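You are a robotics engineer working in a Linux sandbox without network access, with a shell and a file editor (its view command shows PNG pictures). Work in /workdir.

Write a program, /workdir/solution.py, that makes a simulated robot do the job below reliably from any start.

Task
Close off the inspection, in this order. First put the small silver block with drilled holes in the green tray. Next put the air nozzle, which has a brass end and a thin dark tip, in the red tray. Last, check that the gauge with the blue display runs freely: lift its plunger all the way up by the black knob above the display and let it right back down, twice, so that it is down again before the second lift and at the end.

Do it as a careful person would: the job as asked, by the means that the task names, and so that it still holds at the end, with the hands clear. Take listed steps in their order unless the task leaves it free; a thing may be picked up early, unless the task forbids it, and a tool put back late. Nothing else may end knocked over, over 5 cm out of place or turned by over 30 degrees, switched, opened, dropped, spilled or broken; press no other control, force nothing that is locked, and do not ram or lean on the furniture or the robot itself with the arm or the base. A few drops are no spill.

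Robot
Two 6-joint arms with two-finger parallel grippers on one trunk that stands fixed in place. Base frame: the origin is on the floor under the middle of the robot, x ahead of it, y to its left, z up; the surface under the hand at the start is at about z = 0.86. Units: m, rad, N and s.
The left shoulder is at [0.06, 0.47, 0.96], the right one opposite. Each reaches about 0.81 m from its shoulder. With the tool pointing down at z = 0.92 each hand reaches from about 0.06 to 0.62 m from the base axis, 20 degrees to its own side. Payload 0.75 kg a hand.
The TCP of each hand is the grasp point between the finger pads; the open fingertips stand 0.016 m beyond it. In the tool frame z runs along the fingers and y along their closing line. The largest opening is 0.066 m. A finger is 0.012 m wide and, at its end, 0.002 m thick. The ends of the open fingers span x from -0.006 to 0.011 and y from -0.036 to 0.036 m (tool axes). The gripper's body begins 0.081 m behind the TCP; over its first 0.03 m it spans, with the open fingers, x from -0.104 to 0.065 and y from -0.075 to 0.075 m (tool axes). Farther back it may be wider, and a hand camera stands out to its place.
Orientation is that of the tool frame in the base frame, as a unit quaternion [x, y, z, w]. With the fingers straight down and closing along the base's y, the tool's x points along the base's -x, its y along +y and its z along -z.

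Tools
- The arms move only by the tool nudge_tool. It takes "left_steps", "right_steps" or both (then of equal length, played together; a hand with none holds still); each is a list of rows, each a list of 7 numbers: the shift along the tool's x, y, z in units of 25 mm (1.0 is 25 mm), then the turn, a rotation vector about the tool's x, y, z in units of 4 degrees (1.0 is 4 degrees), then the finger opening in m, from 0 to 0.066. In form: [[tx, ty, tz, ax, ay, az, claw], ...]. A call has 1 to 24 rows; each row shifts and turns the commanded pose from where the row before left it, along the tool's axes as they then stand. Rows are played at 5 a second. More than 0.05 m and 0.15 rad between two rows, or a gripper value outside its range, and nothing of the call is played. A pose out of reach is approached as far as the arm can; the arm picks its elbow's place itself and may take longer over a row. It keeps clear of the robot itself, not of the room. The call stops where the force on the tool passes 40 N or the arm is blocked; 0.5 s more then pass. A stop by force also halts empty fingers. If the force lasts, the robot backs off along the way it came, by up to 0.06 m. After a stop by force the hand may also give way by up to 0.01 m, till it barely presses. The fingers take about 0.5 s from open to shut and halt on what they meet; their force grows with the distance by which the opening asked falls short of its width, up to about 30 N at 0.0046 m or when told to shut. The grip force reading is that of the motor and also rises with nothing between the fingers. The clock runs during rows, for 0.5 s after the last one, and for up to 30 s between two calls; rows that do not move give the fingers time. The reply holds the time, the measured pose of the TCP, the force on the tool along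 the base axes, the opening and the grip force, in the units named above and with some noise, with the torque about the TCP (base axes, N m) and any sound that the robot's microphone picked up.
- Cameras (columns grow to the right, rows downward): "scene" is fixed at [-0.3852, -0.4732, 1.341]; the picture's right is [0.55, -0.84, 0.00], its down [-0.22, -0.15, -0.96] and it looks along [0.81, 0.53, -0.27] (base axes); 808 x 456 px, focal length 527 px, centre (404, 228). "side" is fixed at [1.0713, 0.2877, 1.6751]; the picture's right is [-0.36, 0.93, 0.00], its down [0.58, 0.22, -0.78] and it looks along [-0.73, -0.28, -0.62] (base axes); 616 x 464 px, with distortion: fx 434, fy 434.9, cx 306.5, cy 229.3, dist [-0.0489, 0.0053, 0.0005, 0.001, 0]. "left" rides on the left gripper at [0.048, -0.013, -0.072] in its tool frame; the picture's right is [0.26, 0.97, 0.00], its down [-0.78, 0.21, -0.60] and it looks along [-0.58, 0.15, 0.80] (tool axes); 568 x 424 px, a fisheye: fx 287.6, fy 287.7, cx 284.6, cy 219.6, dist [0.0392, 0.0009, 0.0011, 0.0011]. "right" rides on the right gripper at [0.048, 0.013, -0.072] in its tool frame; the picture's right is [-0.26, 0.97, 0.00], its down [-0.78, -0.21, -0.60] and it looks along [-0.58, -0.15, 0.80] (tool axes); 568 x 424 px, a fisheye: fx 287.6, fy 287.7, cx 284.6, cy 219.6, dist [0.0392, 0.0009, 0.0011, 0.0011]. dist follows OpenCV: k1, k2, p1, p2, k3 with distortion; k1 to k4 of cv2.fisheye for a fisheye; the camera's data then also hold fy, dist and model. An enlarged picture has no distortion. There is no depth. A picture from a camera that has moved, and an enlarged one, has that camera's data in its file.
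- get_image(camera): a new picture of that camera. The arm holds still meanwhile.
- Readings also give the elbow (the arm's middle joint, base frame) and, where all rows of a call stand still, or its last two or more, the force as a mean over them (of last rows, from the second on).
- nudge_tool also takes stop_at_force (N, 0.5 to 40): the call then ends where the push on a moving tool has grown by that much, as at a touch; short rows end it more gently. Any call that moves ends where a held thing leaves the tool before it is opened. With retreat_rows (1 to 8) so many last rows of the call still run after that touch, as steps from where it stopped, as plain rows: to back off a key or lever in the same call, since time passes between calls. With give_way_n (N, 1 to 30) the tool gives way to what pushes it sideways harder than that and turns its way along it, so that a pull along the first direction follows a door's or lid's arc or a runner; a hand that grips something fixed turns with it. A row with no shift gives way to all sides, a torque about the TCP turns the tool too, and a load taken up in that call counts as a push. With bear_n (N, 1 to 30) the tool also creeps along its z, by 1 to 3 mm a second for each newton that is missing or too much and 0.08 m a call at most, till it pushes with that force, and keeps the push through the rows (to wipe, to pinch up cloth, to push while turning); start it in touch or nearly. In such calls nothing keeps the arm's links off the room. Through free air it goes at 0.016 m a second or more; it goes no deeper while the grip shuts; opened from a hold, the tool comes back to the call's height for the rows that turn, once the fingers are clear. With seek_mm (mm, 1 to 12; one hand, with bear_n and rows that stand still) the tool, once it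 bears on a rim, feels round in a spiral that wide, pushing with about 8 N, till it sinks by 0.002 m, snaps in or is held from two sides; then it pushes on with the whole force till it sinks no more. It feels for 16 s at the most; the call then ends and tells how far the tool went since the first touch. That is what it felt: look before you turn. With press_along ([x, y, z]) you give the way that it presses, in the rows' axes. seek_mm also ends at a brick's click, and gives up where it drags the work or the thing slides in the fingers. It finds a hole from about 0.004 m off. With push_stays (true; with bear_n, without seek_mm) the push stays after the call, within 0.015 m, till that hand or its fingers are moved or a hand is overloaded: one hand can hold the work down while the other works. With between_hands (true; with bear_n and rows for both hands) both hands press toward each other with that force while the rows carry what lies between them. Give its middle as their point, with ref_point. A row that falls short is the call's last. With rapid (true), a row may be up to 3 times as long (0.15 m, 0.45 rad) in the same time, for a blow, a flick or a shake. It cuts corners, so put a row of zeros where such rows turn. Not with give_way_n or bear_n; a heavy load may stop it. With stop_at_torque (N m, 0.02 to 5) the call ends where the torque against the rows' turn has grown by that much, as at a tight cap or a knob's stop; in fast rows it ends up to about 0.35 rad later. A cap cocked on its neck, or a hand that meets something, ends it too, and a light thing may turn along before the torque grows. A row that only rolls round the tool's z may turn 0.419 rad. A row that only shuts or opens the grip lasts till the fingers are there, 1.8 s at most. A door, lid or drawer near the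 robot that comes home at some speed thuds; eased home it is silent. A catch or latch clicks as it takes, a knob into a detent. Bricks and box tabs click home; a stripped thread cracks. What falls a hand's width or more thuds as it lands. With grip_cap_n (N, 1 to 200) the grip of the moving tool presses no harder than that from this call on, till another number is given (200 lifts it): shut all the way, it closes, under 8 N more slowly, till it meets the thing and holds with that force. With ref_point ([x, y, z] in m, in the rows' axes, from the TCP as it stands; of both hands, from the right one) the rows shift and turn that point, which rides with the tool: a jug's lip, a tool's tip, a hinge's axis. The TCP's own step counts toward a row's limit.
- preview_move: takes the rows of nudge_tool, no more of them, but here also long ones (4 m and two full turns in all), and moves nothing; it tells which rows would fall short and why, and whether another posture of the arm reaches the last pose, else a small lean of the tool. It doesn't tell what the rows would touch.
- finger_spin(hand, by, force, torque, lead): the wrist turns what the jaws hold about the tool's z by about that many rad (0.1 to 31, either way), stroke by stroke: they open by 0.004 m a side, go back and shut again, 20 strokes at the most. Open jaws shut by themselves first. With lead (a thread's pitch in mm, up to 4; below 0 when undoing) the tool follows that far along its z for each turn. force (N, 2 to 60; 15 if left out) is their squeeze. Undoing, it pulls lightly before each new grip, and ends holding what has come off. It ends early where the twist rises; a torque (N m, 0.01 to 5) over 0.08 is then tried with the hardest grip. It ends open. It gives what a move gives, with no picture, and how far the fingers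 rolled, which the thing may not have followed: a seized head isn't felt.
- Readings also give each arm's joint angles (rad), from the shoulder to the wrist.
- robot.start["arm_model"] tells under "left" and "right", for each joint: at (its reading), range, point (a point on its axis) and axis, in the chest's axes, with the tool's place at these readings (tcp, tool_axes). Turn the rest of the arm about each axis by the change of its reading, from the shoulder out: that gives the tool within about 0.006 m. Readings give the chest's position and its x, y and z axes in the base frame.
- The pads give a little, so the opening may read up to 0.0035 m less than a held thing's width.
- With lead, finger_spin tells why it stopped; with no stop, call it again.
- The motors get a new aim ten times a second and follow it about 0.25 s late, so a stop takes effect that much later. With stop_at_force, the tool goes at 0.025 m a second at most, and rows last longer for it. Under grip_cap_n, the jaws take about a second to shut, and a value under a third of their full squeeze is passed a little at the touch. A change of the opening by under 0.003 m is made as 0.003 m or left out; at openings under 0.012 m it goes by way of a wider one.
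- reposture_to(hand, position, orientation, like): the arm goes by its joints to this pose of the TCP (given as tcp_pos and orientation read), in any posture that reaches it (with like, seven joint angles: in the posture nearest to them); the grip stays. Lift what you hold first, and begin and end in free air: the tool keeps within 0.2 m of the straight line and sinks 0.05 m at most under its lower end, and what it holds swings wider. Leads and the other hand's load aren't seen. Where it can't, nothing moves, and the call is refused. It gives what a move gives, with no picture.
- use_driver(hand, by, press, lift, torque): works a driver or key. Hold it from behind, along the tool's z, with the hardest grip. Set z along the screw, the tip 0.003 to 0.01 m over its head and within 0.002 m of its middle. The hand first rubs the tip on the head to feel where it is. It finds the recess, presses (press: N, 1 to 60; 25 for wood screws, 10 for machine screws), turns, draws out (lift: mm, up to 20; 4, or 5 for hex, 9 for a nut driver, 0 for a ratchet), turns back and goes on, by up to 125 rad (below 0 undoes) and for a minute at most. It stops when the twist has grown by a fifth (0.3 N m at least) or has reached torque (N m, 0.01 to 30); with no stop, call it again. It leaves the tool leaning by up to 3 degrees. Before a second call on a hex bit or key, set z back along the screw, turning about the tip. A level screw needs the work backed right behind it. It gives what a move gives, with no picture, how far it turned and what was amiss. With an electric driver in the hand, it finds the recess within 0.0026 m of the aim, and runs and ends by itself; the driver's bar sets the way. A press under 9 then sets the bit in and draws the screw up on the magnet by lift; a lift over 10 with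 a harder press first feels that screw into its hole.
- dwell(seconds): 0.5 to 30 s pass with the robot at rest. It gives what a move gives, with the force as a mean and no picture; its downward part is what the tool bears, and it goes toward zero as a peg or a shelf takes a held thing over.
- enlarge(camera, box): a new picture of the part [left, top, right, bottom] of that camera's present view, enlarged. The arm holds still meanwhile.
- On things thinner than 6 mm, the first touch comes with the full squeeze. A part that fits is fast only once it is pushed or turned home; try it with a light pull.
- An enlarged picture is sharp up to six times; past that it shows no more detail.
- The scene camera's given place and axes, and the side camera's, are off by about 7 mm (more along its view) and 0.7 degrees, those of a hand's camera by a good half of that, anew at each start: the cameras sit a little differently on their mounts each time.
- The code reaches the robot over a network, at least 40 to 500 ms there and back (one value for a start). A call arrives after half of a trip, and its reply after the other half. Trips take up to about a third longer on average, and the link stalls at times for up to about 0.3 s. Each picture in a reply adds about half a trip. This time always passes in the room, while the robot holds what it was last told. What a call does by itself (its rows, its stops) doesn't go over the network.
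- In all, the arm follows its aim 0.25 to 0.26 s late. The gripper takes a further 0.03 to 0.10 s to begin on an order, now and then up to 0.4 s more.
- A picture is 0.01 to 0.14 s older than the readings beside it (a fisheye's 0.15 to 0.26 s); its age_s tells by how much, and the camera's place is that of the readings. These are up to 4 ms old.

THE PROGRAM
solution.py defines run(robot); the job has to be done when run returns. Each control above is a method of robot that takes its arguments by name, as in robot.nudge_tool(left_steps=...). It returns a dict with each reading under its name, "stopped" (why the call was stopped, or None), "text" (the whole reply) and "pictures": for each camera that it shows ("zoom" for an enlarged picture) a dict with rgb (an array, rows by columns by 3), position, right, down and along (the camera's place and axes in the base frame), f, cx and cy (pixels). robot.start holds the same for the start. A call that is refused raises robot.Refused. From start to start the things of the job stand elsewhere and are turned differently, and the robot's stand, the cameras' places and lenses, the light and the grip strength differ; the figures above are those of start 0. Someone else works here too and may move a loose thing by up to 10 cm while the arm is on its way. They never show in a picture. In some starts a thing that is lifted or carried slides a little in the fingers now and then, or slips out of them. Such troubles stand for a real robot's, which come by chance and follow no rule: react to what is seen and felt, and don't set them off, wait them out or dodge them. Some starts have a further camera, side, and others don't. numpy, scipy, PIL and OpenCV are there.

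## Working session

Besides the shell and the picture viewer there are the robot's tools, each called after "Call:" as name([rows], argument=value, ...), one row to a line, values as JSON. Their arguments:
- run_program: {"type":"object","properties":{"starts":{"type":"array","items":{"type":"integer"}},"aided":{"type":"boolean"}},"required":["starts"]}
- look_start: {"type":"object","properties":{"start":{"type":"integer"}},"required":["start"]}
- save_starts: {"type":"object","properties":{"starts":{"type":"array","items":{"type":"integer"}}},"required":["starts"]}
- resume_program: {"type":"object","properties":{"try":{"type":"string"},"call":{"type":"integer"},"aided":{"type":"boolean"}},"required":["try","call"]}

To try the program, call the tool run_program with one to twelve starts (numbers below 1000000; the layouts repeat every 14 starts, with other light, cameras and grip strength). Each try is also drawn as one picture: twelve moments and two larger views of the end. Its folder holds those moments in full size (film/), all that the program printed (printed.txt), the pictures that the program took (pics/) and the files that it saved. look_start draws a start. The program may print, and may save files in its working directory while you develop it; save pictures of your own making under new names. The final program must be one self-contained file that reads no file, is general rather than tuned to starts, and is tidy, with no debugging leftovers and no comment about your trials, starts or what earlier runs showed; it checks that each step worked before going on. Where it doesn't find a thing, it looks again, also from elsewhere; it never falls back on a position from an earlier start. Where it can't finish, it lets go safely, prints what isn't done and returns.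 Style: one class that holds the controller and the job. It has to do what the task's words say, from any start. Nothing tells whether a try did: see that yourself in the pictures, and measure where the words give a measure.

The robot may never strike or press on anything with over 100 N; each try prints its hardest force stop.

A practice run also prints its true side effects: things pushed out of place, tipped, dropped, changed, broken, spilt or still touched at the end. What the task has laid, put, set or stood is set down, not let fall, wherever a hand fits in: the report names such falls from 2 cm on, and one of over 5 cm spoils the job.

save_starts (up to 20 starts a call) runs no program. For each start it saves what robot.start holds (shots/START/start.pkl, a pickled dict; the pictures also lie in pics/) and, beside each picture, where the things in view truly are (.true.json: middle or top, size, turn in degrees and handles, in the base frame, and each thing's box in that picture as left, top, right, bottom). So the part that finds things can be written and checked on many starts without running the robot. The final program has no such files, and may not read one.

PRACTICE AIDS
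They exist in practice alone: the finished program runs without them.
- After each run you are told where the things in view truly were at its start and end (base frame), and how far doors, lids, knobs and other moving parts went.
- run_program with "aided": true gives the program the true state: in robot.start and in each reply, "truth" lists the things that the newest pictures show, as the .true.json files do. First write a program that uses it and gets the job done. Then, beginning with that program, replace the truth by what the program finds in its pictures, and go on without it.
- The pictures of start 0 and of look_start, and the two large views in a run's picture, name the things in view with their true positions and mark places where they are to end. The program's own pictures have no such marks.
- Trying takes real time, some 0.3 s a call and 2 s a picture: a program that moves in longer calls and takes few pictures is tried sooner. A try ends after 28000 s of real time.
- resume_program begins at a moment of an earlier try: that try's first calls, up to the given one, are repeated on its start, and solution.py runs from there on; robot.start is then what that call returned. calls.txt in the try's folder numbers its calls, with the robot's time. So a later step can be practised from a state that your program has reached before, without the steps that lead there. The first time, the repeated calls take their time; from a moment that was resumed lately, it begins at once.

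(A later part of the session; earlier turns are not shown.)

```bash
cd /workdir; cat src/d_cam.py src/e_cal.py src/f_find.py src/g_see_gauge.py
```

```text
    # ------------------------------------------------------------------ cameras

    @staticmethod
    def pixels(lens, points):
        """Where points in a fisheye camera's frame show in its picture."""
        radius = np.maximum(np.hypot(points[..., 0], points[..., 1]), 1e-9)
        angle = np.arctan2(radius, points[..., 2])
        scale = angle * np.polyval([*lens["dist"][::-1], 1.0], angle ** 2) / radius
        return points[..., :2] * scale[..., None] * [lens["f"], lens["fy"]] + [lens["cx"], lens["cy"]]

    @staticmethod
    def rays(lens, pixels):
        flat = (np.asarray(pixels, float) - [lens["cx"], lens["cy"]]) / [lens["f"], lens["fy"]]
        radius = angle = np.maximum(np.linalg.norm(flat, axis=-1, keepdims=True), 1e-9)
        for _ in range(6):
            angle = radius / np.polyval([*lens["dist"][::-1], 1.0], angle ** 2)
        return np.concatenate([flat / radius * np.sin(angle), np.cos(angle)], axis=-1)

    @staticmethod
    def sample(image, pixels):
        flat = np.float32(pixels).reshape(-1, pixels.shape[-2], 2)
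        values = cv2.remap(image, flat[..., 0], flat[..., 1], cv2.INTER_LINEAR)
        return values.reshape(pixels.shape[:-1] + image.shape[2:])

    def eye(self, view):
        return self.true_of(view.arm, view.joints) @ view.arm.mount

    def project(self, view, points):
        return self.pixels(view.lens, self.carry_over(np.linalg.inv(self.eye(view)), points))

    @staticmethod
    def onto_level(eye, rays, height):
        rays = rays @ eye[:3, :3].T
        return eye[:2, 3] + rays[..., :2] * (height - eye[2, 3]) / np.minimum(rays[..., 2:], -0.05)

    @staticmethod
    def colours(picture):
        """How green, how yellow and how light each pixel is, on a log scale."""
        logs = np.log(cv2.GaussianBlur(np.float32(picture["rgb"]), (0, 0), 0.8) + 3)
        return np.dstack([logs[..., 1] - logs[..., 0], logs[..., 1] - logs[..., 2], logs.mean(axis=2)])

    def make_view(self, arm, picture, width):
        """A picture with the arm's joints, and its colours taken relative to the bench's."""
        hand = self.camera_frame(picture) @ np.linalg.inv(arm.given_mount)
        colour = self.colours(picture) - arm.bench_colour
        bare = np.all(abs(colour) < [0.08, 0.07, 0.4], axis=2)
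        if bare.sum() > 5000:
            colour -= np.median(colour[bare], axis=0)
        view = SimpleNamespace(arm=arm, lens=picture, joints=self.joints_of(arm, hand), width=width,
                               green=colour[..., 0], yellow=colour[..., 1], light=colour[..., 2])
        view.clear = self.clear_pixels(view)
        return view

    def look(self, arm):
        self.send(arm, [[0] * 6 + [arm.opening]])
        picture = self.robot.get_image(camera=arm.name)["pictures"][arm.name]
        return self.make_view(arm, picture, self.width(arm))

    def clear_pixels(self, view):
        """The part of a picture that the fingers and the lens's rim leave free."""
        clear = np.zeros(view.light.shape, np.uint8)
        clear[2:-2, 2:-2] = cv2.erode(np.uint8(view.lens["rgb"].max(axis=2) > 2), np.ones((5, 5)))[2:-2, 2:-2]
        to_camera = np.linalg.inv(view.arm.mount)
        for side in (-1, 1):
            slices = []
            for depth in np.linspace(-0.002, 0.075, 12):
                half, thick = 0.0075 + 0.135 * depth, 0.003 + 0.62 * depth
                slices.append([[self.PAD + x, side * (view.width / 2 + y), self.TIP - depth]
                               for x in (-half, 0, half) for y in (-0.001, thick / 2, thick)])
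            outline = self.pixels(view.lens, self.carry_over(to_camera, np.array(slices)))
            for near, far in zip(outline, outline[1:]):
                cv2.fillConvexPoly(clear, cv2.convexHull(np.int32(np.r_[near, far])), 0)
        return clear

    @staticmethod
    def bench_pixels(view):
        return np.uint8((abs(view.green) < 0.16) & (abs(view.yellow) < 0.1) & (abs(view.light) < 0.45))

    # ------------------------------------------------------------------ calibration

    def fingertips(self, views):
        """Rays to the near corners of the open fingertips, which are dark in every view."""
        light = np.max([view.light for view in views], axis=0)
        top, bottom, left, right, zoom = 80, 290, 110, 460, 4
        light = cv2.resize(light[top:bottom, left:right], None, fx=zoom, fy=zoom, interpolation=cv2.INTER_CUBIC)
        dark = cv2.morphologyEx(np.uint8(light < -0.3), cv2.MORPH_OPEN, np.ones((3, 3)))
        _, labels, stats, _ = cv2.connectedComponentsWithStats(dark)
        fingers = sorted(1 + np.argsort(stats[1:, cv2.CC_STAT_AREA])[-2:], key=lambda label: stats[label, 0])
        corners = []
        for side, label in zip((-1, 1), fingers):
            rows, columns = np.nonzero(labels == label)
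            best = np.argmin(rows + 0.4 * side * columns)
            corners.append([(columns[best] + 0.5) / zoom - 0.5 + left, (rows[best] + 0.5) / zoom - 0.5 + top])
        return self.rays(views[0].lens, corners)

    def bench_texture(self, view, grid):
        """The bench's fine pattern as seen from straight above, and where it is in view."""
        pixels = self.project(view, grid)
        bare = cv2.morphologyEx(self.bench_pixels(view), cv2.MORPH_CLOSE, np.ones((5, 5))) & self.clear_pixels(view)
        place = self.eye(view)[:3, 3]
        valid = np.float32(self.sample(cv2.erode(bare, np.ones((7, 7))), pixels))
        valid *= np.linalg.norm(grid[..., :2] - place[:2], axis=-1) < 1.3 * (place[2] - self.BENCH)
        light = self.sample(view.light, pixels) * valid
        fine, coarse = (cv2.GaussianBlur(light, (0, 0), sigma) / (cv2.GaussianBlur(valid, (0, 0), sigma) + 1e-4)
                        for sigma in (1.2, 5.0))
        return np.clip(fine - coarse, -0.02, 0.02) * valid, valid

    def bench_matches(self, views, search):
        """For each pair of views, the rays under which both see the same patches of the bench."""
        cell, half = 0.001, 24
        middle = np.mean([self.eye(view)[1, 3] for view in views])
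        xs, ys = np.arange(0.15, 0.65, cell), np.arange(middle - 0.45, middle + 0.45, cell)
        grid = np.stack(np.broadcast_arrays(xs[:, None], ys, self.BENCH), axis=-1)
        maps = [self.bench_texture(view, grid) for view in views]
        matches, wide = [], half + search
        for one, (patches, valid) in enumerate(maps):
            for other, (field, also_valid) in enumerate(maps[:one]):
                shared = cv2.blur(valid * also_valid, (2 * half + 1,) * 2)[wide:-wide:22, wide:-wide:22] > 0.9
                pairs = []
                for row, column in np.argwhere(shared) * 22 + wide:
                    score = cv2.matchTemplate(field[row - wide:row + wide + 1, column - wide:column + wide + 1],
                                              patches[row - half:row + half + 1, column - half:column + half + 1],
                                              cv2.TM_CCOEFF_NORMED)
                    _, peak, _, (v, u) = cv2.minMaxLoc(score)
                    if peak > 0.38 and 0 < min(u, v) and max(u, v) < 2 * search:
                        sides = np.array([score[u - 1:u + 2:2, v], score[u, v - 1:v + 2:2]])
                        fine = (sides[:, 1] - sides[:, 0]) / (4 * peak - 2 * sides.sum(axis=1) + 1e-6)
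                        pairs.append([grid[row, column], grid[row, column] + cell * np.r_[fine + [u, v] - search, 0]])
                if len(pairs) > 3:
                    ends = zip((one, other), np.swapaxes(pairs, 0, 1))
                    matches.append([(index, self.carry_over(np.linalg.inv(self.eye(views[index])), points))
                                    for index, points in ends])
        return matches

    def calibrate(self, arm, views):
        """Fit joint offsets and camera mount so that the views agree; tells whether they then do."""
        spread = np.r_[0.02, 0.012, 0.015, 0.05, 0.03, 0.06, [0.005] * 3, [0.006] * 3, 0.003]
        corners = np.array([[self.PAD + 0.006, side * self.OPEN / 2, self.TIP] for side in (-1, 1)])
        tips = self.fingertips(views)

        def adopt(values):
            values = values * spread
            arm.offsets, arm.rise = values[:6], values[12]
            arm.mount = arm.given_mount @ self.frame(values[6:9], Rotation.from_rotvec(values[9:12]).as_matrix())

        def gaps(matches):
            eyes = [self.eye(view) for view in views]
            return np.concatenate([np.subtract(*(self.onto_level(eyes[index], rays, self.BENCH) for index, rays in pair))
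                                   for pair in matches] + [np.zeros((0, 2))])

        def errors(values, matches):
            adopt(values)
            seen = self.carry_over(np.linalg.inv(arm.mount), corners)
            off = seen / np.linalg.norm(seen, axis=1, keepdims=True) - tips
            robust = gaps(matches).ravel() / 0.001
            return np.r_[0.5 * np.sign(robust) * np.sqrt(np.log1p(robust ** 2)), off.ravel() / 0.002, values]

        values, matches = least_squares(errors, np.zeros(len(spread)), args=([],)).x, []
        for search in (32, 16, 5):
            adopt(values)
            matches = self.bench_matches(views, search)
            values = least_squares(errors, values, args=(matches,), max_nfev=25).x
        adopt(values)
        agreeing = np.linalg.norm(gaps(matches), axis=1) < 0.003
        arm.calibrated = agreeing.sum() > 30 and agreeing.mean() > 0.55
        return arm.calibrated

    # ------------------------------------------------------------------ finding things on the bench

    @staticmethod
    def shade(view, name):
        """How surely each pixel has the colour of that name, from 0 to 1."""
        green, yellow, light = view.green, view.yellow, view.light
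        ramps = {"silver": [(green, -0.07, -0.15), (green, -0.55, -0.4), (yellow, 0.12, 0.04), (light, -0.15, 0.1)],
                 "brass": [(yellow, 0.12, 0.3), (green, -0.1, -0.25), (green, -0.95, -0.75)],
                 "black": [(green + yellow + 0.1 * np.minimum(light, 0), -0.12, -0.28), (green, -0.7, -0.5)],
                 "green": [(yellow, 0.07, 0.15), (green, -0.12, 0.0)],
                 "red": [(green, -0.4, -0.65), (yellow, 0.3, 0.2)],
                 "blue": [(yellow, -0.14, -0.24), (green, -0.1, 0.0)]}[name]
        return np.prod([np.clip((values - none) / (full - none), 0, 1) for values, none, full in ramps], axis=0)

    def top_view(self, view, images, middle, size, cell):
        """Images of a view laid out on the bench; rows run along y and columns along x."""
        xs, ys = (middle[axis] + np.arange(-size[axis] / 2, size[axis] / 2, cell) for axis in (0, 1))
        pixels = self.project(view, np.stack(np.broadcast_arrays(xs, ys[:, None], self.BENCH), axis=-1))
        return np.array([xs[0], ys[0]]), [self.sample(np.float32(image), pixels) for image in images]

    def standing_at(self, place):
        """The pose for a place: x, y and turn on the bench and, of a thing that leans, its tilt and height."""
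        x, y, turn, tilt, height = [*place, 0.0, 0.0][:5]
        cos, sin, run, rise = np.cos(turn), np.sin(turn), np.cos(tilt), np.sin(tilt)
        return np.array([[cos * run, -sin, -cos * rise, x], [sin * run, cos, -sin * rise, y],
                         [rise, 0.0, run, self.BENCH + height], [0.0, 0.0, 0.0, 1.0]])

    @staticmethod
    def climb(score, place, stride):
        """Pattern search over as many of a place's leading numbers as there are strides."""
        ways = np.array(list(np.ndindex(*[3] * len(stride)))) - 1
        ways = np.pad(ways[np.isin(abs(ways).sum(axis=1), (1, 2))] * stride, ((0, 0), (0, len(place) - len(stride))))
        best = score(place)
        for _ in range(5):
            while True:
                scores = [score(place + way) for way in ways]
                if max(scores) < best + 0.5:
                    break
                best, place = max(scores), place + ways[np.argmax(scores)]
            ways = ways / 2
        return place

    def outline_tests(self, view, thing, shades, middle):
        """Two tests of places about there: how much of its colours the thing's outline covers, and how cleanly."""
        cell, eye, parts = thing.length / 100, self.eye(view)[:3, 3], list(thing.parts.values())
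        origin, (visible, *shades) = self.top_view(view, [view.clear, *shades], middle, [2.4 * thing.length] * 2, cell)
        evidence = [(2 * shade - 1) * visible for shade in shades]

        def covered(place):
            for corners in parts:
                rays = self.carry_over(self.standing_at(place), corners) - eye
                flat = eye[:2] + rays[:, :2] * (self.BENCH - eye[2]) / rays[:, 2:]
                hull = cv2.convexHull(np.int32((flat - origin) / cell * 16))
                yield cv2.fillConvexPoly(np.zeros(visible.shape, np.uint8), hull, 1, shift=4)

        def score(place):
            return sum(cv2.sumElems(cv2.copyTo(votes, inside))[0] for votes, inside in zip(evidence, covered(place)))

        def rate(place):
            fits, shown = [], []
            for shade, inside in zip(shades, covered(place)):
                around = cv2.dilate(inside, np.ones((13, 13))) - inside
                shown.append((inside * visible).sum() / max(1, inside.sum()))
                fits.append((inside * shade * visible).sum() / (1 + ((inside + around * shade) * visible).sum()))
            return SimpleNamespace(place=place, fit=min(fits), shown=min(shown))

        return score, rate

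    def fit_outline(self, view, thing, shades, middle):
        """Places at which the thing's outline covers its colours round a patch of its main one, with their rating."""
        score, rate = self.outline_tests(view, thing, shades, middle)
        eye, (along, _, height) = self.eye(view)[:3, 3], next(iter(thing.parts.values())).mean(axis=0)
        middle = eye[:2] + (middle - eye[:2]) * (1 - height / (eye[2] - self.BENCH))
        guess = max((np.r_[middle - along * self.level(turn)[:2], turn] for turn in np.arange(0, thing.period, 0.15)),
                    key=score)
        guesses = [guess, guess + [0, 0, np.pi / 2]]
        if thing.place is not None and np.linalg.norm(thing.place[:2] - middle) < 0.7 * thing.length:
            guesses = [thing.place] if len(thing.place) > 3 else guesses + [thing.place]
        return [rate(self.climb(score, guess, [0.08 * thing.length] * 2 + [0.13])) for guess in guesses]

    def holes_seen(self, view, place):
        """How many of the block's four holes show as dark spots on its top."""
        spots = [[[[along + gap + dx, side + dy, 0.012] for dx in (-0.0012, 0, 0.0012) for dy in (-0.0012, 0, 0.0012)]
                  for gap in (-0.0065, 0, 0.0065)] for side in (-0.004, 0.004) for along in 0.015 * np.arange(-1.5, 2)]
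        pixels = self.project(view, self.carry_over(self.standing_at(place), spots))
        light = self.sample(view.light, pixels).min(axis=2)
        dark = (np.minimum(light[:, 0], light[:, 2]) - light[:, 1] > 0.12) & self.sample(view.clear, pixels).all(axis=(1, 2))
        return dark.reshape(2, 4).sum(axis=1).max()

    def candidates(self, view, thing):
        """Fits of the thing to each patch of its main colour on the near part of the bench."""
        cell, eye = 0.002, self.eye(view)[:3, 3]
        shades = [self.shade(view, name) for name in thing.parts]
        area = cv2.contourArea(cv2.convexHull(np.float32(next(iter(thing.parts.values()))[:, :2]))) / cell ** 2
        origin, (patches,) = self.top_view(view, [shades[0] * view.clear], (0.37, eye[1]), (0.44, 0.8), cell)
        _, _, stats, middles = cv2.connectedComponentsWithStats(np.uint8(patches > 0.5))
        return [found for size, middle in zip(stats[1:, cv2.CC_STAT_AREA], origin + cell * middles[1:])
                if 0.12 * area < size < 3 * area and np.linalg.norm(middle - eye[:2]) < 0.1 + eye[2] - self.BENCH
                for found in self.fit_outline(view, thing, shades, middle)]

    # ------------------------------------------------------------------ finding the gauge

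    def front_view(self, view, image, x, ys, zs):
        """An image of a view laid on an upright plane across the bench; rows run along z and columns along y."""
        return self.sample(np.float32(image), self.project(view, np.stack(np.broadcast_arrays(x, ys, zs[:, None]), -1)))

    def displays(self, view):
        """Middles of the oblong windows in blue bodies; how large a window looks tells how far off it is."""
        cell, ahead, eye = 0.0005, 0.2, self.eye(view)[:3, 3]
        ys, zs = np.arange(-0.2, 0.2, cell), np.arange(-0.22, 0.08, cell)
        blue = self.front_view(view, self.shade(view, "blue") * view.clear, eye[0] + ahead, eye[1] + ys, eye[2] + zs)
        blue = np.uint8(blue > 0.5)
        for outline in cv2.findContours(blue, cv2.RETR_EXTERNAL, cv2.CHAIN_APPROX_SIMPLE)[0]:
            if cv2.contourArea(outline) < 500:
                continue
            body = cv2.fillConvexPoly(np.zeros_like(blue), cv2.convexHull(outline), 1)
            windows = cv2.morphologyEx(body & (1 - blue), cv2.MORPH_OPEN, np.ones((5, 5)))
            for window in cv2.findContours(windows, cv2.RETR_EXTERNAL, cv2.CHAIN_APPROX_NONE)[0]:
                window = cv2.convexHull(window)
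                (column, row), sides, _ = cv2.minAreaRect(window)
                area = cv2.contourArea(window) + cv2.arcLength(window, True) / 2
                if 1.7 < max(sides) / min(sides) < 2.9 and area > 0.88 * np.prod(sides) and 0.18 < area / body.sum() < 0.5:
                    scale = np.sqrt(self.DISPLAY_AREA / area) / cell
                    yield eye + scale * np.array([ahead, ys[0] + cell * column, zs[0] + cell * row])

    def knob_above(self, view, display):
        """The middle of the black knob over a display, or None."""
        cell, x = 0.0005, display[0] + self.KNOB_BEHIND
        ys, zs = display[1] + np.arange(-0.018, 0.018, cell), display[2] + np.arange(0.028, 0.11, cell)
        light, blue, clear = (self.front_view(view, image, x, ys, zs)
                              for image in (view.light, self.shade(view, "blue"), view.clear))
        darkest = min(np.percentile(light[clear > 0.5], 8), -0.9) if clear.max() > 0.5 else -0.9
        votes = (2 * np.clip((0.5 * darkest - light) / 0.25, 0, 1) * (1 - blue) - 1) * clear
        cover = cv2.blur(votes, (37, 37), borderType=cv2.BORDER_CONSTANT)
        rows, columns = np.nonzero(cover > cover.max() - 0.03)
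        return np.array([x, ys[columns].mean(), zs[rows].mean()]) if cover.max() > 0.5 else None
```

```bash
cd /workdir; cat src/h_search.py src/i_pick.py 
```

```text
    # ------------------------------------------------------------------ keeping track of things

    def spot(self, view, thing, least_shown):
        """Note where the view shows the thing; tells whether it does."""
        def merit(found):
            return found.fit + 0.02 * (thing.place is not None and
                                       abs(self.wrap(found.place[2] - thing.place[2], thing.period)) < 0.3)

        def passes(found):
            if thing.slipped and np.linalg.norm(found.place[:2] - thing.place[:2]) < 0.07:
                return found.fit > 0.8 * thing.least_fit     # it may lean on a rim or lie on its side
            return found.fit > thing.least_fit and (thing is not self.block or self.holes_seen(view, found.place) >= 2)

        finds = [found for found in self.candidates(view, thing) if found.shown > least_shown and passes(found)]
        if finds:
            thing.place = max(finds, key=merit).place
        return bool(finds)

    def take_over(self, arm):
        """Clear the bench of the other arm; on first use, survey the bench and calibrate."""
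        for other in self.arms.values():
            if other is not arm:
                self.withdraw(other)
        views = [self.make_view(arm, self.robot.start["pictures"][arm.name], self.OPEN)]
        for shift in (0.0, 0.04):
            if arm.calibrated:
                return
            for x, y, z, heading in self.SURVEY:
                self.move(arm, self.tool([x + shift, arm.side * (y + shift), z], -arm.side * heading), tries=1)
                views.append(self.look(arm))
            if self.calibrate(arm, views):
                for view in views:
                    view.clear = self.clear_pixels(view)
                    for thing in (self.block, self.nozzle, *self.trays):
                        self.spot(view, thing, 0.9)
        if not arm.calibrated:
            raise RuntimeError(f"the {arm.name} hand's views of the bench do not agree")

    def azimuth(self, arm, point):
        return np.arctan2(point[1] - arm.shoulder[1], point[0] - arm.shoulder[0])

    def view_of(self, arm, point, turn=0.0):
        """Take a picture of the bench round a point from well above."""
        for pitch in np.arange(0, 0.9, 0.1):
            pose = self.tool([point[0], point[1], self.BENCH], self.azimuth(arm, point) + turn, pitch)
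            pose[:3, 3] += pose[:3, :3] @ [0.045, 0, -0.21]
            if self.reaches(arm, pose):
                self.move(arm, pose, within=0.04)
                break
        return self.look(arm)

    def search(self, arm, thing):
        """Look for a thing where it was last seen, then along the arm's side of the bench."""
        points = [(x, arm.side * y) for x in (0.3, 0.42) for y in (0.0, 0.2, 0.42)]
        if thing.place is not None:
            thing.place = thing.place[:3]
            points = [thing.place[:2]] + sorted(points, key=lambda point: np.linalg.norm(point - thing.place[:2]))
        for turn in (0.0, -0.5 * arm.side):
            for point in points:
                view = self.view_of(arm, point, turn)
                if self.spot(view, thing, 0.8):
                    return view
        raise RuntimeError(f"the {thing.name} is nowhere to be seen")

    def size_up(self, arm, thing):
        """See from two sides how a thing at a tray's wall has come to rest: flat, or leaning on the rim."""
        views = [self.view_of(arm, thing.place[:2], turn) for turn in (-0.8, 0.8)]
        scores = [self.outline_tests(view, thing, [self.shade(view, name) for name in thing.parts], thing.place[:2])[0]
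                  for view in views]

        def score(place):
            return sum(each(place) for each in scores)

        place = max((self.climb(score, np.r_[thing.place[:3], tilt, 0.015], [0.006, 0.006, 0.13, 0.13, 0.006])
                     for tilt in (-0.35, 0.0, 0.35)), key=score)
        thing.place = place if place[4] + abs(np.sin(place[3])) * thing.length / 2 > 0.02 else place[:3]

    def lies_in(self, thing, tray):
        outline = np.concatenate([*thing.parts.values(), self.prism([(thing.length / 2, 0)], [0])])
        corners = self.carry_over(self.standing_at(thing.place), outline)
        inside = self.carry_over(np.linalg.inv(self.standing_at(tray.place)), corners)
        return bool(np.all(abs(inside[:, :2]) < self.WALLS))

    # ------------------------------------------------------------------ picking and placing

    def raised(self, pose, by):
        return self.frame(pose[:3, 3] + by * UP, pose[:3, :3])

    def hold_pose(self, arm, places, station, flips, most_lean):
        """The most upright tool pose in reach that grips a thing so far along its length at one of these places."""
        for lean in np.arange(0, most_lean, 0.035):
            poses = []
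            for place in places:
                point = self.carry_over(self.standing_at(place), [station, 0, 0])
                square = self.standing_at([*place[:3], *np.clip(place[3:4], -0.42, 0.42)])[:3, :3]
                tilt = Rotation.from_rotvec(lean * np.cross(self.level(self.azimuth(arm, point)), UP)).as_matrix()
                for flip in flips:
                    axes = tilt @ square @ self.tool(point, flip)[:3, :3]
                    pose = self.frame(point - axes @ [self.PAD, 0, self.TIP], axes)
                    if self.reaches(arm, self.raised(pose, self.HOVER)):
                        turn = self.swing_and_twist(arm, pose) - self.swing_and_twist(arm, self.true_pose(arm))
                        poses.append((abs(turn[3]) + 0.6 * abs(self.joints_of(arm, pose)[5]), pose))
            if poses:
                return min(poses, key=lambda pair: pair[0])[1]
        return None

    def wall_gap(self, points):
        """How far points on the bench are from the nearest wall of a tray."""
        gaps = [np.full(np.shape(points)[:-1], 0.1)]
        for tray in self.trays:
            if tray.place is not None:
                beyond = abs(self.carry_over(np.linalg.inv(self.standing_at(tray.place)), points)[..., :2]) - self.WALLS
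                gaps.append(abs(np.linalg.norm(np.maximum(beyond, 0), axis=-1) + np.minimum(beyond.max(axis=-1), 0)))
        return np.min(gaps, axis=0)

    def room_at(self, thing, station):
        """How much room the trays' walls leave a finger beside the thing, so far along it."""
        across = np.linspace(-1, 1, 61) * (thing.width / 2 + 0.02)
        points = np.stack(np.broadcast_arrays(station + np.array([[-0.008], [0.0], [0.008]]), across, 0.0), axis=-1)
        points = self.carry_over(self.standing_at(thing.place), points)
        walled = ((self.wall_gap(points) < 0.002) & (points[..., 2] < self.BENCH + 0.025)).any(axis=0)
        return abs(across[walled]).min(initial=across[-1]) - thing.width / 2

    def best_station(self, thing, tried=()):
        """How far along the thing to grip it: near its middle of weight, clear of walls, and not as tried before."""
        return max(thing.grip_at + np.arange(-0.021, 0.022, 0.007),
                   key=lambda station: min(self.room_at(thing, station), 0.016) - 0.2 * abs(station - thing.grip_at)
                   - 0.01 * any(abs(station - other) < 0.01 for other in tried))

    def pick_pose(self, arm, thing, station):
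        return self.hold_pose(arm, [thing.place], station, (0, np.pi), 0.3)

    def put_pose(self, arm, places):
        return self.hold_pose(arm, places, arm.station, (arm.flip,), 0.3)

    def diagonals(self, thing, tray):
        """The places at which the thing lies along a diagonal of the tray."""
        turns = tray.place[2] + np.array([0.74, -0.74, np.pi + 0.74, np.pi - 0.74])
        return [np.r_[tray.place[:2] + thing.bias * self.level(turn)[:2], turn] for turn in turns]

    def home_in(self, arm, thing, aim, least_shown):
        """Hover over the pose that aim gives, till a close look at the thing leaves that pose as it is."""
        pose, load = aim(), arm.held
        for _ in range(5):
            if pose is None or arm.held is not load:
                break
            self.hover(arm, pose)
            view = self.look(arm)
            if arm.held:
                self.see_held(arm, view)
            else:
                for tray in self.trays:
                    self.spot(view, tray, 0.5)
            if not self.spot(view, thing, least_shown):
                break
            before, pose = pose, aim()
            if pose is not None and np.linalg.norm(pose[:3, 3] - before[:3, 3]) < 0.012 and \
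                    pose[:3, 0] @ before[:3, 0] > 0.98:
                return pose
        return None

    def see_held(self, arm, view):
        """Note how far along the held thing the fingers are, and blank it out of the view."""
        thing, to_camera = arm.held, np.linalg.inv(arm.mount)
        colour, corners = next(iter(thing.parts.items()))
        along = np.arange(-0.07, 0.07, 0.001)
        line = np.stack(np.broadcast_arrays(self.PAD - np.cos(arm.flip) * along, [[-0.002], [0.0], [0.002]],
                                            self.TIP - corners[0, 2]), axis=-1)
        votes = 2 * self.sample(self.shade(view, colour), self.pixels(view.lens, self.carry_over(to_camera, line))) - 1
        stations = thing.grip_at + np.arange(-0.025, 0.0255, 0.001)
        cover = [votes[:, (along + station > corners[:, 0].min()) & (along + station < corners[:, 0].max())].mean()
                 - 3 * abs(station - arm.station) for station in stations]
        if max(cover) > 0.4:
            arm.station = stations[np.argmax(cover)]
        for x in np.linspace(-0.75, 0.75, 9) * thing.length:
            box = self.prism([(0.1 * thing.length, thing.width / 2 + 0.004)], [0.0, self.TIP]) + [x, 0, 0]
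            outline = self.pixels(view.lens, self.carry_over(to_camera, box))
            cv2.fillConvexPoly(view.clear, cv2.convexHull(np.int32(outline)), 0)

    def hover(self, arm, pose):
        """Cross over to above a pose. The hand trails below its aim, most as the arm draws in, so aim higher."""
        goal = self.raised(pose, self.HOVER)
        here, there = ((each[:3, 3] - arm.shoulder)[:2] for each in (self.true_pose(arm), goal))
        way = np.linalg.norm(there - here)
        if way > 0.012:
            outward = (there - here) @ here > 0.2 * way * np.linalg.norm(here)
            sag = (0.3 if outward else 1.0) * arm.sag * np.linalg.norm([here, there], axis=1)
            self.shift(arm, (sag[0] - self.trailing(arm)) * UP)
            self.step(arm, self.raised(goal, sag[1] - self.trailing(arm)))
        self.move(arm, goal, within=0.008)

    def touch_down(self, arm, pose):
        """Lower the hand toward a pose till it rests on something; tells how much higher that is."""
        gap, lost = self.true_pose(arm)[2, 3] - pose[2, 3], 0.0
        while gap > -0.01 and lost < 0.03:
            stride = np.clip(gap - 0.005, 0.003, 0.009)
            ran = self.step(arm, self.raised(pose, gap - stride), pace=0.005)
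            before, gap = gap, self.true_pose(arm)[2, 3] - pose[2, 3]
            lost = lost + stride - (before - gap) if before - gap < stride / 3 else 0.0
            if not ran or lost and (gap < 0.004 or self.reply[arm.name + "_force"][2] > 14):
                break
        self.shift(arm, 0.005 * UP)
        return gap

    def lift_off(self, arm):
        self.move(arm, self.raised(self.true_pose(arm), self.HOVER), within=0.006, pace=0.012, tries=3)

    def holds(self, arm, thing):
        return 0.007 < self.width(arm) < thing.width + 0.006

    def part_with(self, arm):
        arm.held.place, arm.held = np.r_[self.true_pose(arm)[:2, 3], arm.held.place[2]], None

    def drag_clear(self, arm, thing):
        """Draw the thing away from a tray's wall, under the shut fingertips."""
        pose, middle = self.pick_pose(arm, thing, thing.grip_at), self.standing_at(thing.place)[:3, 3]
        ways = [0.03 * self.level(angle) for angle in np.arange(0, 2 * np.pi, 0.3)]
        way = max((way for way in ways if way[0] >= 0 or (middle + way)[0] > self.NEAR),
                  key=lambda way: self.wall_gap(middle + way) + self.wall_gap(middle + way / 2))
        if pose is not None:
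            self.hover(arm, pose)
            self.grip(arm, 0.0)
            self.touch_down(arm, self.raised(pose, 0.012))
            self.shift(arm, -0.005 * UP)
            self.shift(arm, way, 8)
            self.lift_off(arm)

    def pick(self, arm, thing):
        """Take the thing up; where the fingers find no room beside it, try elsewhere along it, then draw it clear."""
        spine = np.outer(np.linspace(-0.5, 0.5, 21), [thing.length, 0, 0])
        if self.wall_gap(self.carry_over(self.standing_at(thing.place), spine)).min() < 0.015:
            self.size_up(arm, thing)
        tried = []
        for _ in range(3):
            station, arm.opening = self.best_station(thing, tried), self.OPEN
            tried.append(station)
            pose = self.home_in(arm, thing, lambda: self.pick_pose(arm, thing, station), 0.6)
            if pose is None:
                return
            room = self.room_at(thing, station)
            if room < self.ROOM:
                continue
            arm.opening = thing.width + room
            if self.touch_down(arm, pose) < 0.01:
                self.grip(arm, 0.0)
                if self.holds(arm, thing):
                    arm.held, arm.station = thing, station
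                    arm.flip = 0.0 if pose[:3, 0] @ self.level(thing.place[2]) < 0 else np.pi
                    self.lift_off(arm)
                    return
                self.grip(arm, thing.width + room)
            self.lift_off(arm)
        self.drag_clear(arm, thing)

    def set_down(self, arm, pose, most_gap):
        """Lower what the hand holds toward a pose, and let it go if it comes to rest that near; tells whether it did."""
        if arm.held and pose is not None:
            self.hover(arm, pose)
        if not arm.held or pose is None:
            return False
        rests = self.touch_down(arm, pose) < most_gap and arm.held is not None
        if rests:
            self.part_with(arm)
            self.grip(arm, self.width(arm) + 0.011)
        self.lift_off(arm)
        return rests

    def put_in(self, arm, thing, tray):
        """Lay what the hand holds along a diagonal of the tray; tells whether it did."""
        for _ in range(3):
            pose = arm.held and self.home_in(arm, tray, lambda: self.put_pose(arm, self.diagonals(thing, tray)), 0.15)
            if pose is None:
                break
            if self.set_down(arm, self.raised(pose, self.FLOOR), 0.012):
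                return True
        return False

    def rid_hand(self, arm):
        """Set what the hand still holds down right where it is."""
        if arm.held:
            now = self.true_pose(arm)
            self.set_down(arm, self.raised(now, self.BENCH + self.TIP - now[2, 3]), np.inf)

    def free_place(self, arm, thing):
        """A place for the thing on bare bench that both arms reach."""
        cell, view = 0.002, self.view_of(arm, (0.3, 0.0))
        origin, (bare,) = self.top_view(view, [self.bench_pixels(view) & view.clear], (0.3, 0.0), (0.36, 0.4), cell)
        bare = cv2.morphologyEx(np.uint8(bare > 0.5), cv2.MORPH_CLOSE, np.ones((3, 3)))
        spine = np.linspace(-0.5, 0.5, 7)[:, None] * thing.length
        self.spot(view, thing, 0.8)
        ends = (thing.place[:2] + spine[[0, -1]] * self.level(thing.place[2])[:2] - origin) / cell
        room = cell * cv2.distanceTransform(cv2.line(bare, *map(tuple, np.int32(ends)), 1, 16), cv2.DIST_L2, 5)

        def merit(place):
            along = self.level(place[2])[:2]
            grip = place[:2] + thing.grip_at * along
            reach = max(np.linalg.norm(grip - each.shoulder[:2]) for each in self.arms.values())
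            return min(self.sample(room, (place[:2] + spine * along - origin) / cell).min(), 0.62 - reach, 0.07)

        return max((np.array([x, y, turn]) for x in np.arange(self.NEAR, 0.4, 0.01) for y in np.arange(-0.09, 0.1, 0.01)
                    for turn in np.arange(0, 2 * np.pi, np.pi / 4)), key=merit)

    def deliver(self, thing, tray):
        """Bring the thing into the tray; where no arm reaches both, by way of a place that both arms reach."""
        arm = self.arms["right"]
        self.take_over(arm)
        for each in (thing, tray):
            if each.place is None:
                self.search(arm, each)
        for attempt in range(10):
            takers = [each for each in self.arms.values() if self.pick_pose(each, thing, thing.grip_at) is not None]
            givers = [each for each in takers
                      if self.hold_pose(each, self.diagonals(thing, tray), thing.grip_at, (0, np.pi), 0.11) is not None]
            if not takers:
                raise RuntimeError(f"the {thing.name} is out of reach")
            if arm not in (givers or takers):
                arm = (givers or takers)[0]
                self.take_over(arm)
                self.search(arm, tray)
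                self.search(arm, thing)
            between = None if givers else self.free_place(arm, thing)
            self.pick(arm, thing)
            origin = thing.place[:3]
            laid = bool(givers) and self.put_in(arm, thing, tray)
            for place in [origin] if givers else [between, origin]:
                self.set_down(arm, self.put_pose(arm, [place]), 0.012)
            self.rid_hand(arm)
            arm.opening = self.OPEN
            view = self.search(arm, thing)
            if givers and not self.spot(view, tray, 0.5):
                self.search(arm, tray)
            cramped = self.room_at(thing, self.best_station(thing)) < self.ROOM + 0.003
            if self.lies_in(thing, tray) and (laid or cramped or attempt > 3):
                return
        raise RuntimeError(f"the {thing.name} could not be brought there")
```

```bash
cd /workdir; cat src/j_gauge.py src/z_run.py; cat dev_tail.py; cat ev.py
```

```text
    # ------------------------------------------------------------------ the gauge

    def knob_pose(self, arm, knob):
        """The flattest tool pose that holds the knob by its sides with the wrist still bent, and can lift it."""
        for pitch in np.radians([66, 63, 60, 57, 54, 51, 48]):
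            pose = self.tool(knob, self.azimuth(arm, knob), pitch)
            pose[:3, 3] += 0.001 * UP - pose[:3, :3] @ [self.PAD, 0, 0.005]
            if self.joints_for(arm, pose)[4] > 0.27 and self.reaches(arm, self.raised(pose, 0.05)):
                return pose
        raise RuntimeError("the gauge is out of reach")

    def find_gauge(self, arm):
        """The middle of the gauge's display, roughly."""
        for x, pitch in ((0.42, 0.8), (0.34, 0.6)):
            for y in (-0.3, -0.2, -0.42, -0.1):
                self.move(arm, self.tool([x, y, 1.12], self.azimuth(arm, (x, y)) / 2, pitch), within=0.04)
                for display in self.displays(self.look(arm)):
                    if self.BENCH + 0.05 < display[2] < self.BENCH + 0.3 and display[0] < 0.85:
                        return display
        raise RuntimeError("the gauge is nowhere to be seen")

    def face_gauge(self, arm, display):
        """Stand close before the gauge and see where its display and its knob are."""
        for distance in (0.07, 0.05, 0.085, 0.1, 0.07):
            heading = self.azimuth(arm, display)
            self.move(arm, self.tool(display + 0.06 * UP - distance * self.level(heading), heading, 0.87), 0.012, 0.02)
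            view = self.look(arm)
            for seen in self.displays(view):
                if np.linalg.norm(seen - display) < 0.08:
                    knob, moved, display = self.knob_above(view, seen), np.linalg.norm(seen - display), seen
                    if knob is not None and moved < 0.015:
                        return display, knob
        raise RuntimeError("the gauge's knob is not to be seen")

    def run_to_stop(self, arm, way):
        """Move the knob straight up (1) or down (-1) till it goes no farther; tells how far it went."""
        begin, went, lost = self.read_pose(arm)[2, 3], 0.0, 0.0
        for _ in range(24):
            side = np.multiply(self.reply[arm.name + "_force"], [1, 1, 0])
            give = side * np.clip(1 - 24 / max(np.linalg.norm(side), 1), 0, 0.2) * 0.0002
            ran = self.shift(arm, way * 0.006 * UP + give, 3)
            before, went = went, way * (self.read_pose(arm)[2, 3] - begin)
            lost = -0.01 if not ran else 0.0 if went - before > 0.002 else lost + 0.006 - (went - before)
            if self.width(arm) < 0.012 or lost > (0.008 if went > 0.015 else 0.025):
                break
        return went

    def stroke(self, arm, knob, lift):
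        """Take the knob, lift it if asked, run it down and let it go; tells how far it rose."""
        pose, rise = self.knob_pose(arm, knob), 0.0
        arm.opening = 0.05
        for back in (0.06, 0.03, 0.012, 0.0):
            self.step(arm, self.frame(pose[:3, 3] - back * pose[:3, 2], pose[:3, :3]), pace=0.01)
        self.grip(arm, 0.0)
        if lift and 0.014 < self.width(arm) < 0.025:
            rise = self.run_to_stop(arm, 1)
        if 0.012 < self.width(arm) < 0.025:
            self.run_to_stop(arm, -1)
        self.grip(arm, self.OPEN)
        self.step(arm, self.frame(self.true_pose(arm)[:3, 3] - 0.05 * pose[:3, 2] + 0.01 * UP, pose[:3, :3]), pace=0.015)
        return rise

    def check_gauge(self):
        arm = self.arms["right"]
        self.take_over(arm)
        display, knob = self.face_gauge(arm, self.find_gauge(arm))
        rest, lifts, down = knob[2] - display[2], 0, True
        for _ in range(6):
            lifts += self.stroke(arm, knob, down) > 0.034
            display, knob = self.face_gauge(arm, display)
            down = knob[2] - display[2] < rest + 0.004
            if down and lifts == 2:
                return
        raise RuntimeError("the plunger does not run all the way up and down")

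    # ------------------------------------------------------------------ the job

    def withdraw(self, arm):
        """Bring the hand, empty, up and back to where it started."""
        self.rid_hand(arm)
        now = self.true_pose(arm)
        if np.linalg.norm(now[:3, 3] - arm.home[:3, 3]) > 0.06:
            if now[2, 3] < self.BENCH + 0.1:
                self.step(arm, self.raised(now, 0.05))
            self.move(arm, arm.home, tries=1)

    def work(self):
        steps = {"block into the green tray": lambda: self.deliver(self.block, self.green_tray),
                 "nozzle into the red tray": lambda: self.deliver(self.nozzle, self.red_tray),
                 "gauge's plunger up and down twice": self.check_gauge}
        try:
            for name in list(steps):
                steps[name]()
                del steps[name]
            print("The inspection is closed off.")
        except (RuntimeError, self.robot.Refused) as trouble:
            print(f"Stopped: {trouble}. Not done: {', '.join(steps)}.")
        for arm in self.arms.values():
            self.withdraw(arm)


def run(robot):
    Inspection(robot).work()

import pickle, json


class Dev(Inspection):
    """development wrapper: logs"""
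    def __init__(self, robot):
        super().__init__(robot)
        self.views = []; self.f = open('dev.txt', 'w'); self.truth = robot.start.get('truth'); self.notes = []

    def say(self, *a):
        t = self.reply.get('time', self.reply.get('time_s', 0))
        print('%6.1f' % t, *[np.round(x, 4).tolist() if isinstance(x, (np.ndarray, float, np.floating)) else x for x in a], file=self.f, flush=True)

    def tr(self, key):
        for t in self.truth or []:
            if key in t['name']: return t

    def send(self, arm, rows):
        ok = super().send(arm, rows)
        r = self.reply
        self.say('   send', arm.name[0], len(rows), 'op %.3f' % arm.opening, 'p', self.true_pose(arm)[:3, 3], 'w %.4f' % self.width(arm), 'F', r[arm.name + '_force'], r['stopped'] or '', 'lag%.0f' % (1000 * (arm.aim[2] - self.read_pose(arm)[2, 3])))
        if 'sound' in r['text'] or 'hear' in r['text'] or 'left the' in r['text']: self.say('   TEXT', r['text'][-300:].replace('\n', ' | '))
        return ok

    def hover(self, arm, pose):
        if arm.held: self.say('>hover sag', arm.sag)
        super().hover(arm, pose)
        if arm.held: self.say('<hover')

    def look(self, arm):
        self.send(arm, [[0] * 6 + [arm.opening]])
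        q = self.robot.get_image(camera=arm.name)
        self.truth = q.get('truth')
        v = self.make_view(arm, q["pictures"][arm.name], self.width(arm))
        self.views.append((arm.name, q["pictures"][arm.name], self.width(arm), arm.offsets, arm.rise, arm.mount, self.truth))
        v.k = len(self.views) - 1
        self.say('look', v.k)
        return v

    def calibrate(self, arm, views):
        ok = super().calibrate(arm, views)
        self.say('calib', arm.name, ok, np.degrees(arm.offsets).round(1), 'rise', arm.rise, 'mount', (arm.mount - arm.given_mount)[:3, 3])
        return ok

    def spot(self, view, thing, least):
        ok = super().spot(view, thing, least)
        t = self.tr({'block': 'drilled', 'nozzle': 'air nozzle', 'green tray': 'green pass', 'red tray': 'red reject'}[thing.name])
        if least < .9 or ok:
            self.say(' spot', getattr(view, 'k', -1), thing.name, ok, thing.place, *(('truth', t['centre'], round(np.radians(t['yaw']), 2), t.get('tilt')) if t and least < .9 else ()))
        return ok

    def knob_above(self, view, d):
        k = super().knob_above(view, d); t = self.tr('gauge')
        self.say(' gauge', d, k, *(('truth', t['handles'], t['now']) if t else ()))
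        return k


    def run_to_stop(self, arm, way):
        r = super().run_to_stop(arm, way)
        if self.truth: self.look(arm)
        self.say('<run_to_stop', r, self.reply[arm.name + '_joint angles'], (self.tr('gauge') or {}).get('now'))
        return r


def _wrap(name):
    def f(self, *a, **k):
        self.say('>' + name, *[getattr(x, 'name', '') for x in a])
        r = getattr(Inspection, name)(self, *a, **k)
        if isinstance(r, np.ndarray) and r.shape == (4, 4): s = r[:3, 3]
        elif isinstance(r, SimpleNamespace): s = ''
        elif name == 'size_up': s = a[1].place
        else: s = r
        self.say('<' + name, s, *((a[0].station, a[0].flip, self.true_pose(a[0])[:3, 3], self.tr('drilled' if a[0].held is self.block else 'air noz')) if name == 'see_held' else ()))
        return r
    setattr(Dev, name, f)


for _n in 'drag_clear size_up see_held pick set_down touch_down home_in search free_place deliver stroke find_gauge lies_in'.split():
    if hasattr(Inspection, _n): _wrap(_n)


def run(robot):
    d = Dev(robot)
    try:
        d.work()
    finally:
        pickle.dump((robot.start, d.views), open('views.pkl', 'wb'))
import sys,glob,re
# unusual events per run
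for run in sorted(glob.glob(sys.argv[1])):
    L=open(run+'/dev.txt').read().splitlines()
    print('==',run[5:],'picks',sum('>pick' in l for l in L),'searches',sum('>search' in l for l in L),'strokes',[round(float(l.split()[-1])*1000) for l in L if '<stroke' in l],'gaps',[round(float(l.split()[-1])*1000) for l in L if '<touch_down' in l])
    for l in L:
        if '>drag' in l or '<size_up' in l or re.search(r'\] [A-Za-z].*lag',l.split(' F ')[-1]) or ('False' in l and (('spot' in l and 'tray' not in l) or 'calib' in l)): print('  ',re.sub(r'(\.\d{3})\d+',r'\1',l.strip().replace('stopped in row','row').replace('the force on the tool passed its limit','FORCE'))[:int(sys.argv[2]) if len(sys.argv)>2 else 150])
    zs=[];on=False;sags=[]
    for l in L:
        if '>hover' in l: on=True;zs.append([]);sags.append(l.split()[-1][2:5])
        elif '<hover' in l or '>search' in l: on=False
        elif on and 'send' in l: zs[-1].append(round(1000*float(re.search(r'p \[(.*?)\]',l)[1].split(',')[2])))
    print('   carry z',*['/'.join(str(z-900) for z in a) for a in zs if len(a)>2],'sag',max(sags,default=0))
    last={};out=[];sd=False
    for l in L:
        if '<touch_down' in l: sd={'green':True,'red':True}
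        m=re.search(r'spot \d+ (green|red) tray.*truth \[(.*?)\]',l)
        if m:
            c=[float(x) for x in m[2].split(',')][:2]
            if m[1] in last:
                d=1000*((c[0]-last[m[1]][0])**2+(c[1]-last[m[1]][1])**2)**.5
                if d>2.5: out.append('%s %.0fmm@%s'%(m[1],d,l[:6].strip()))
            last[m[1]]=c
    print('   trays',*out)
```

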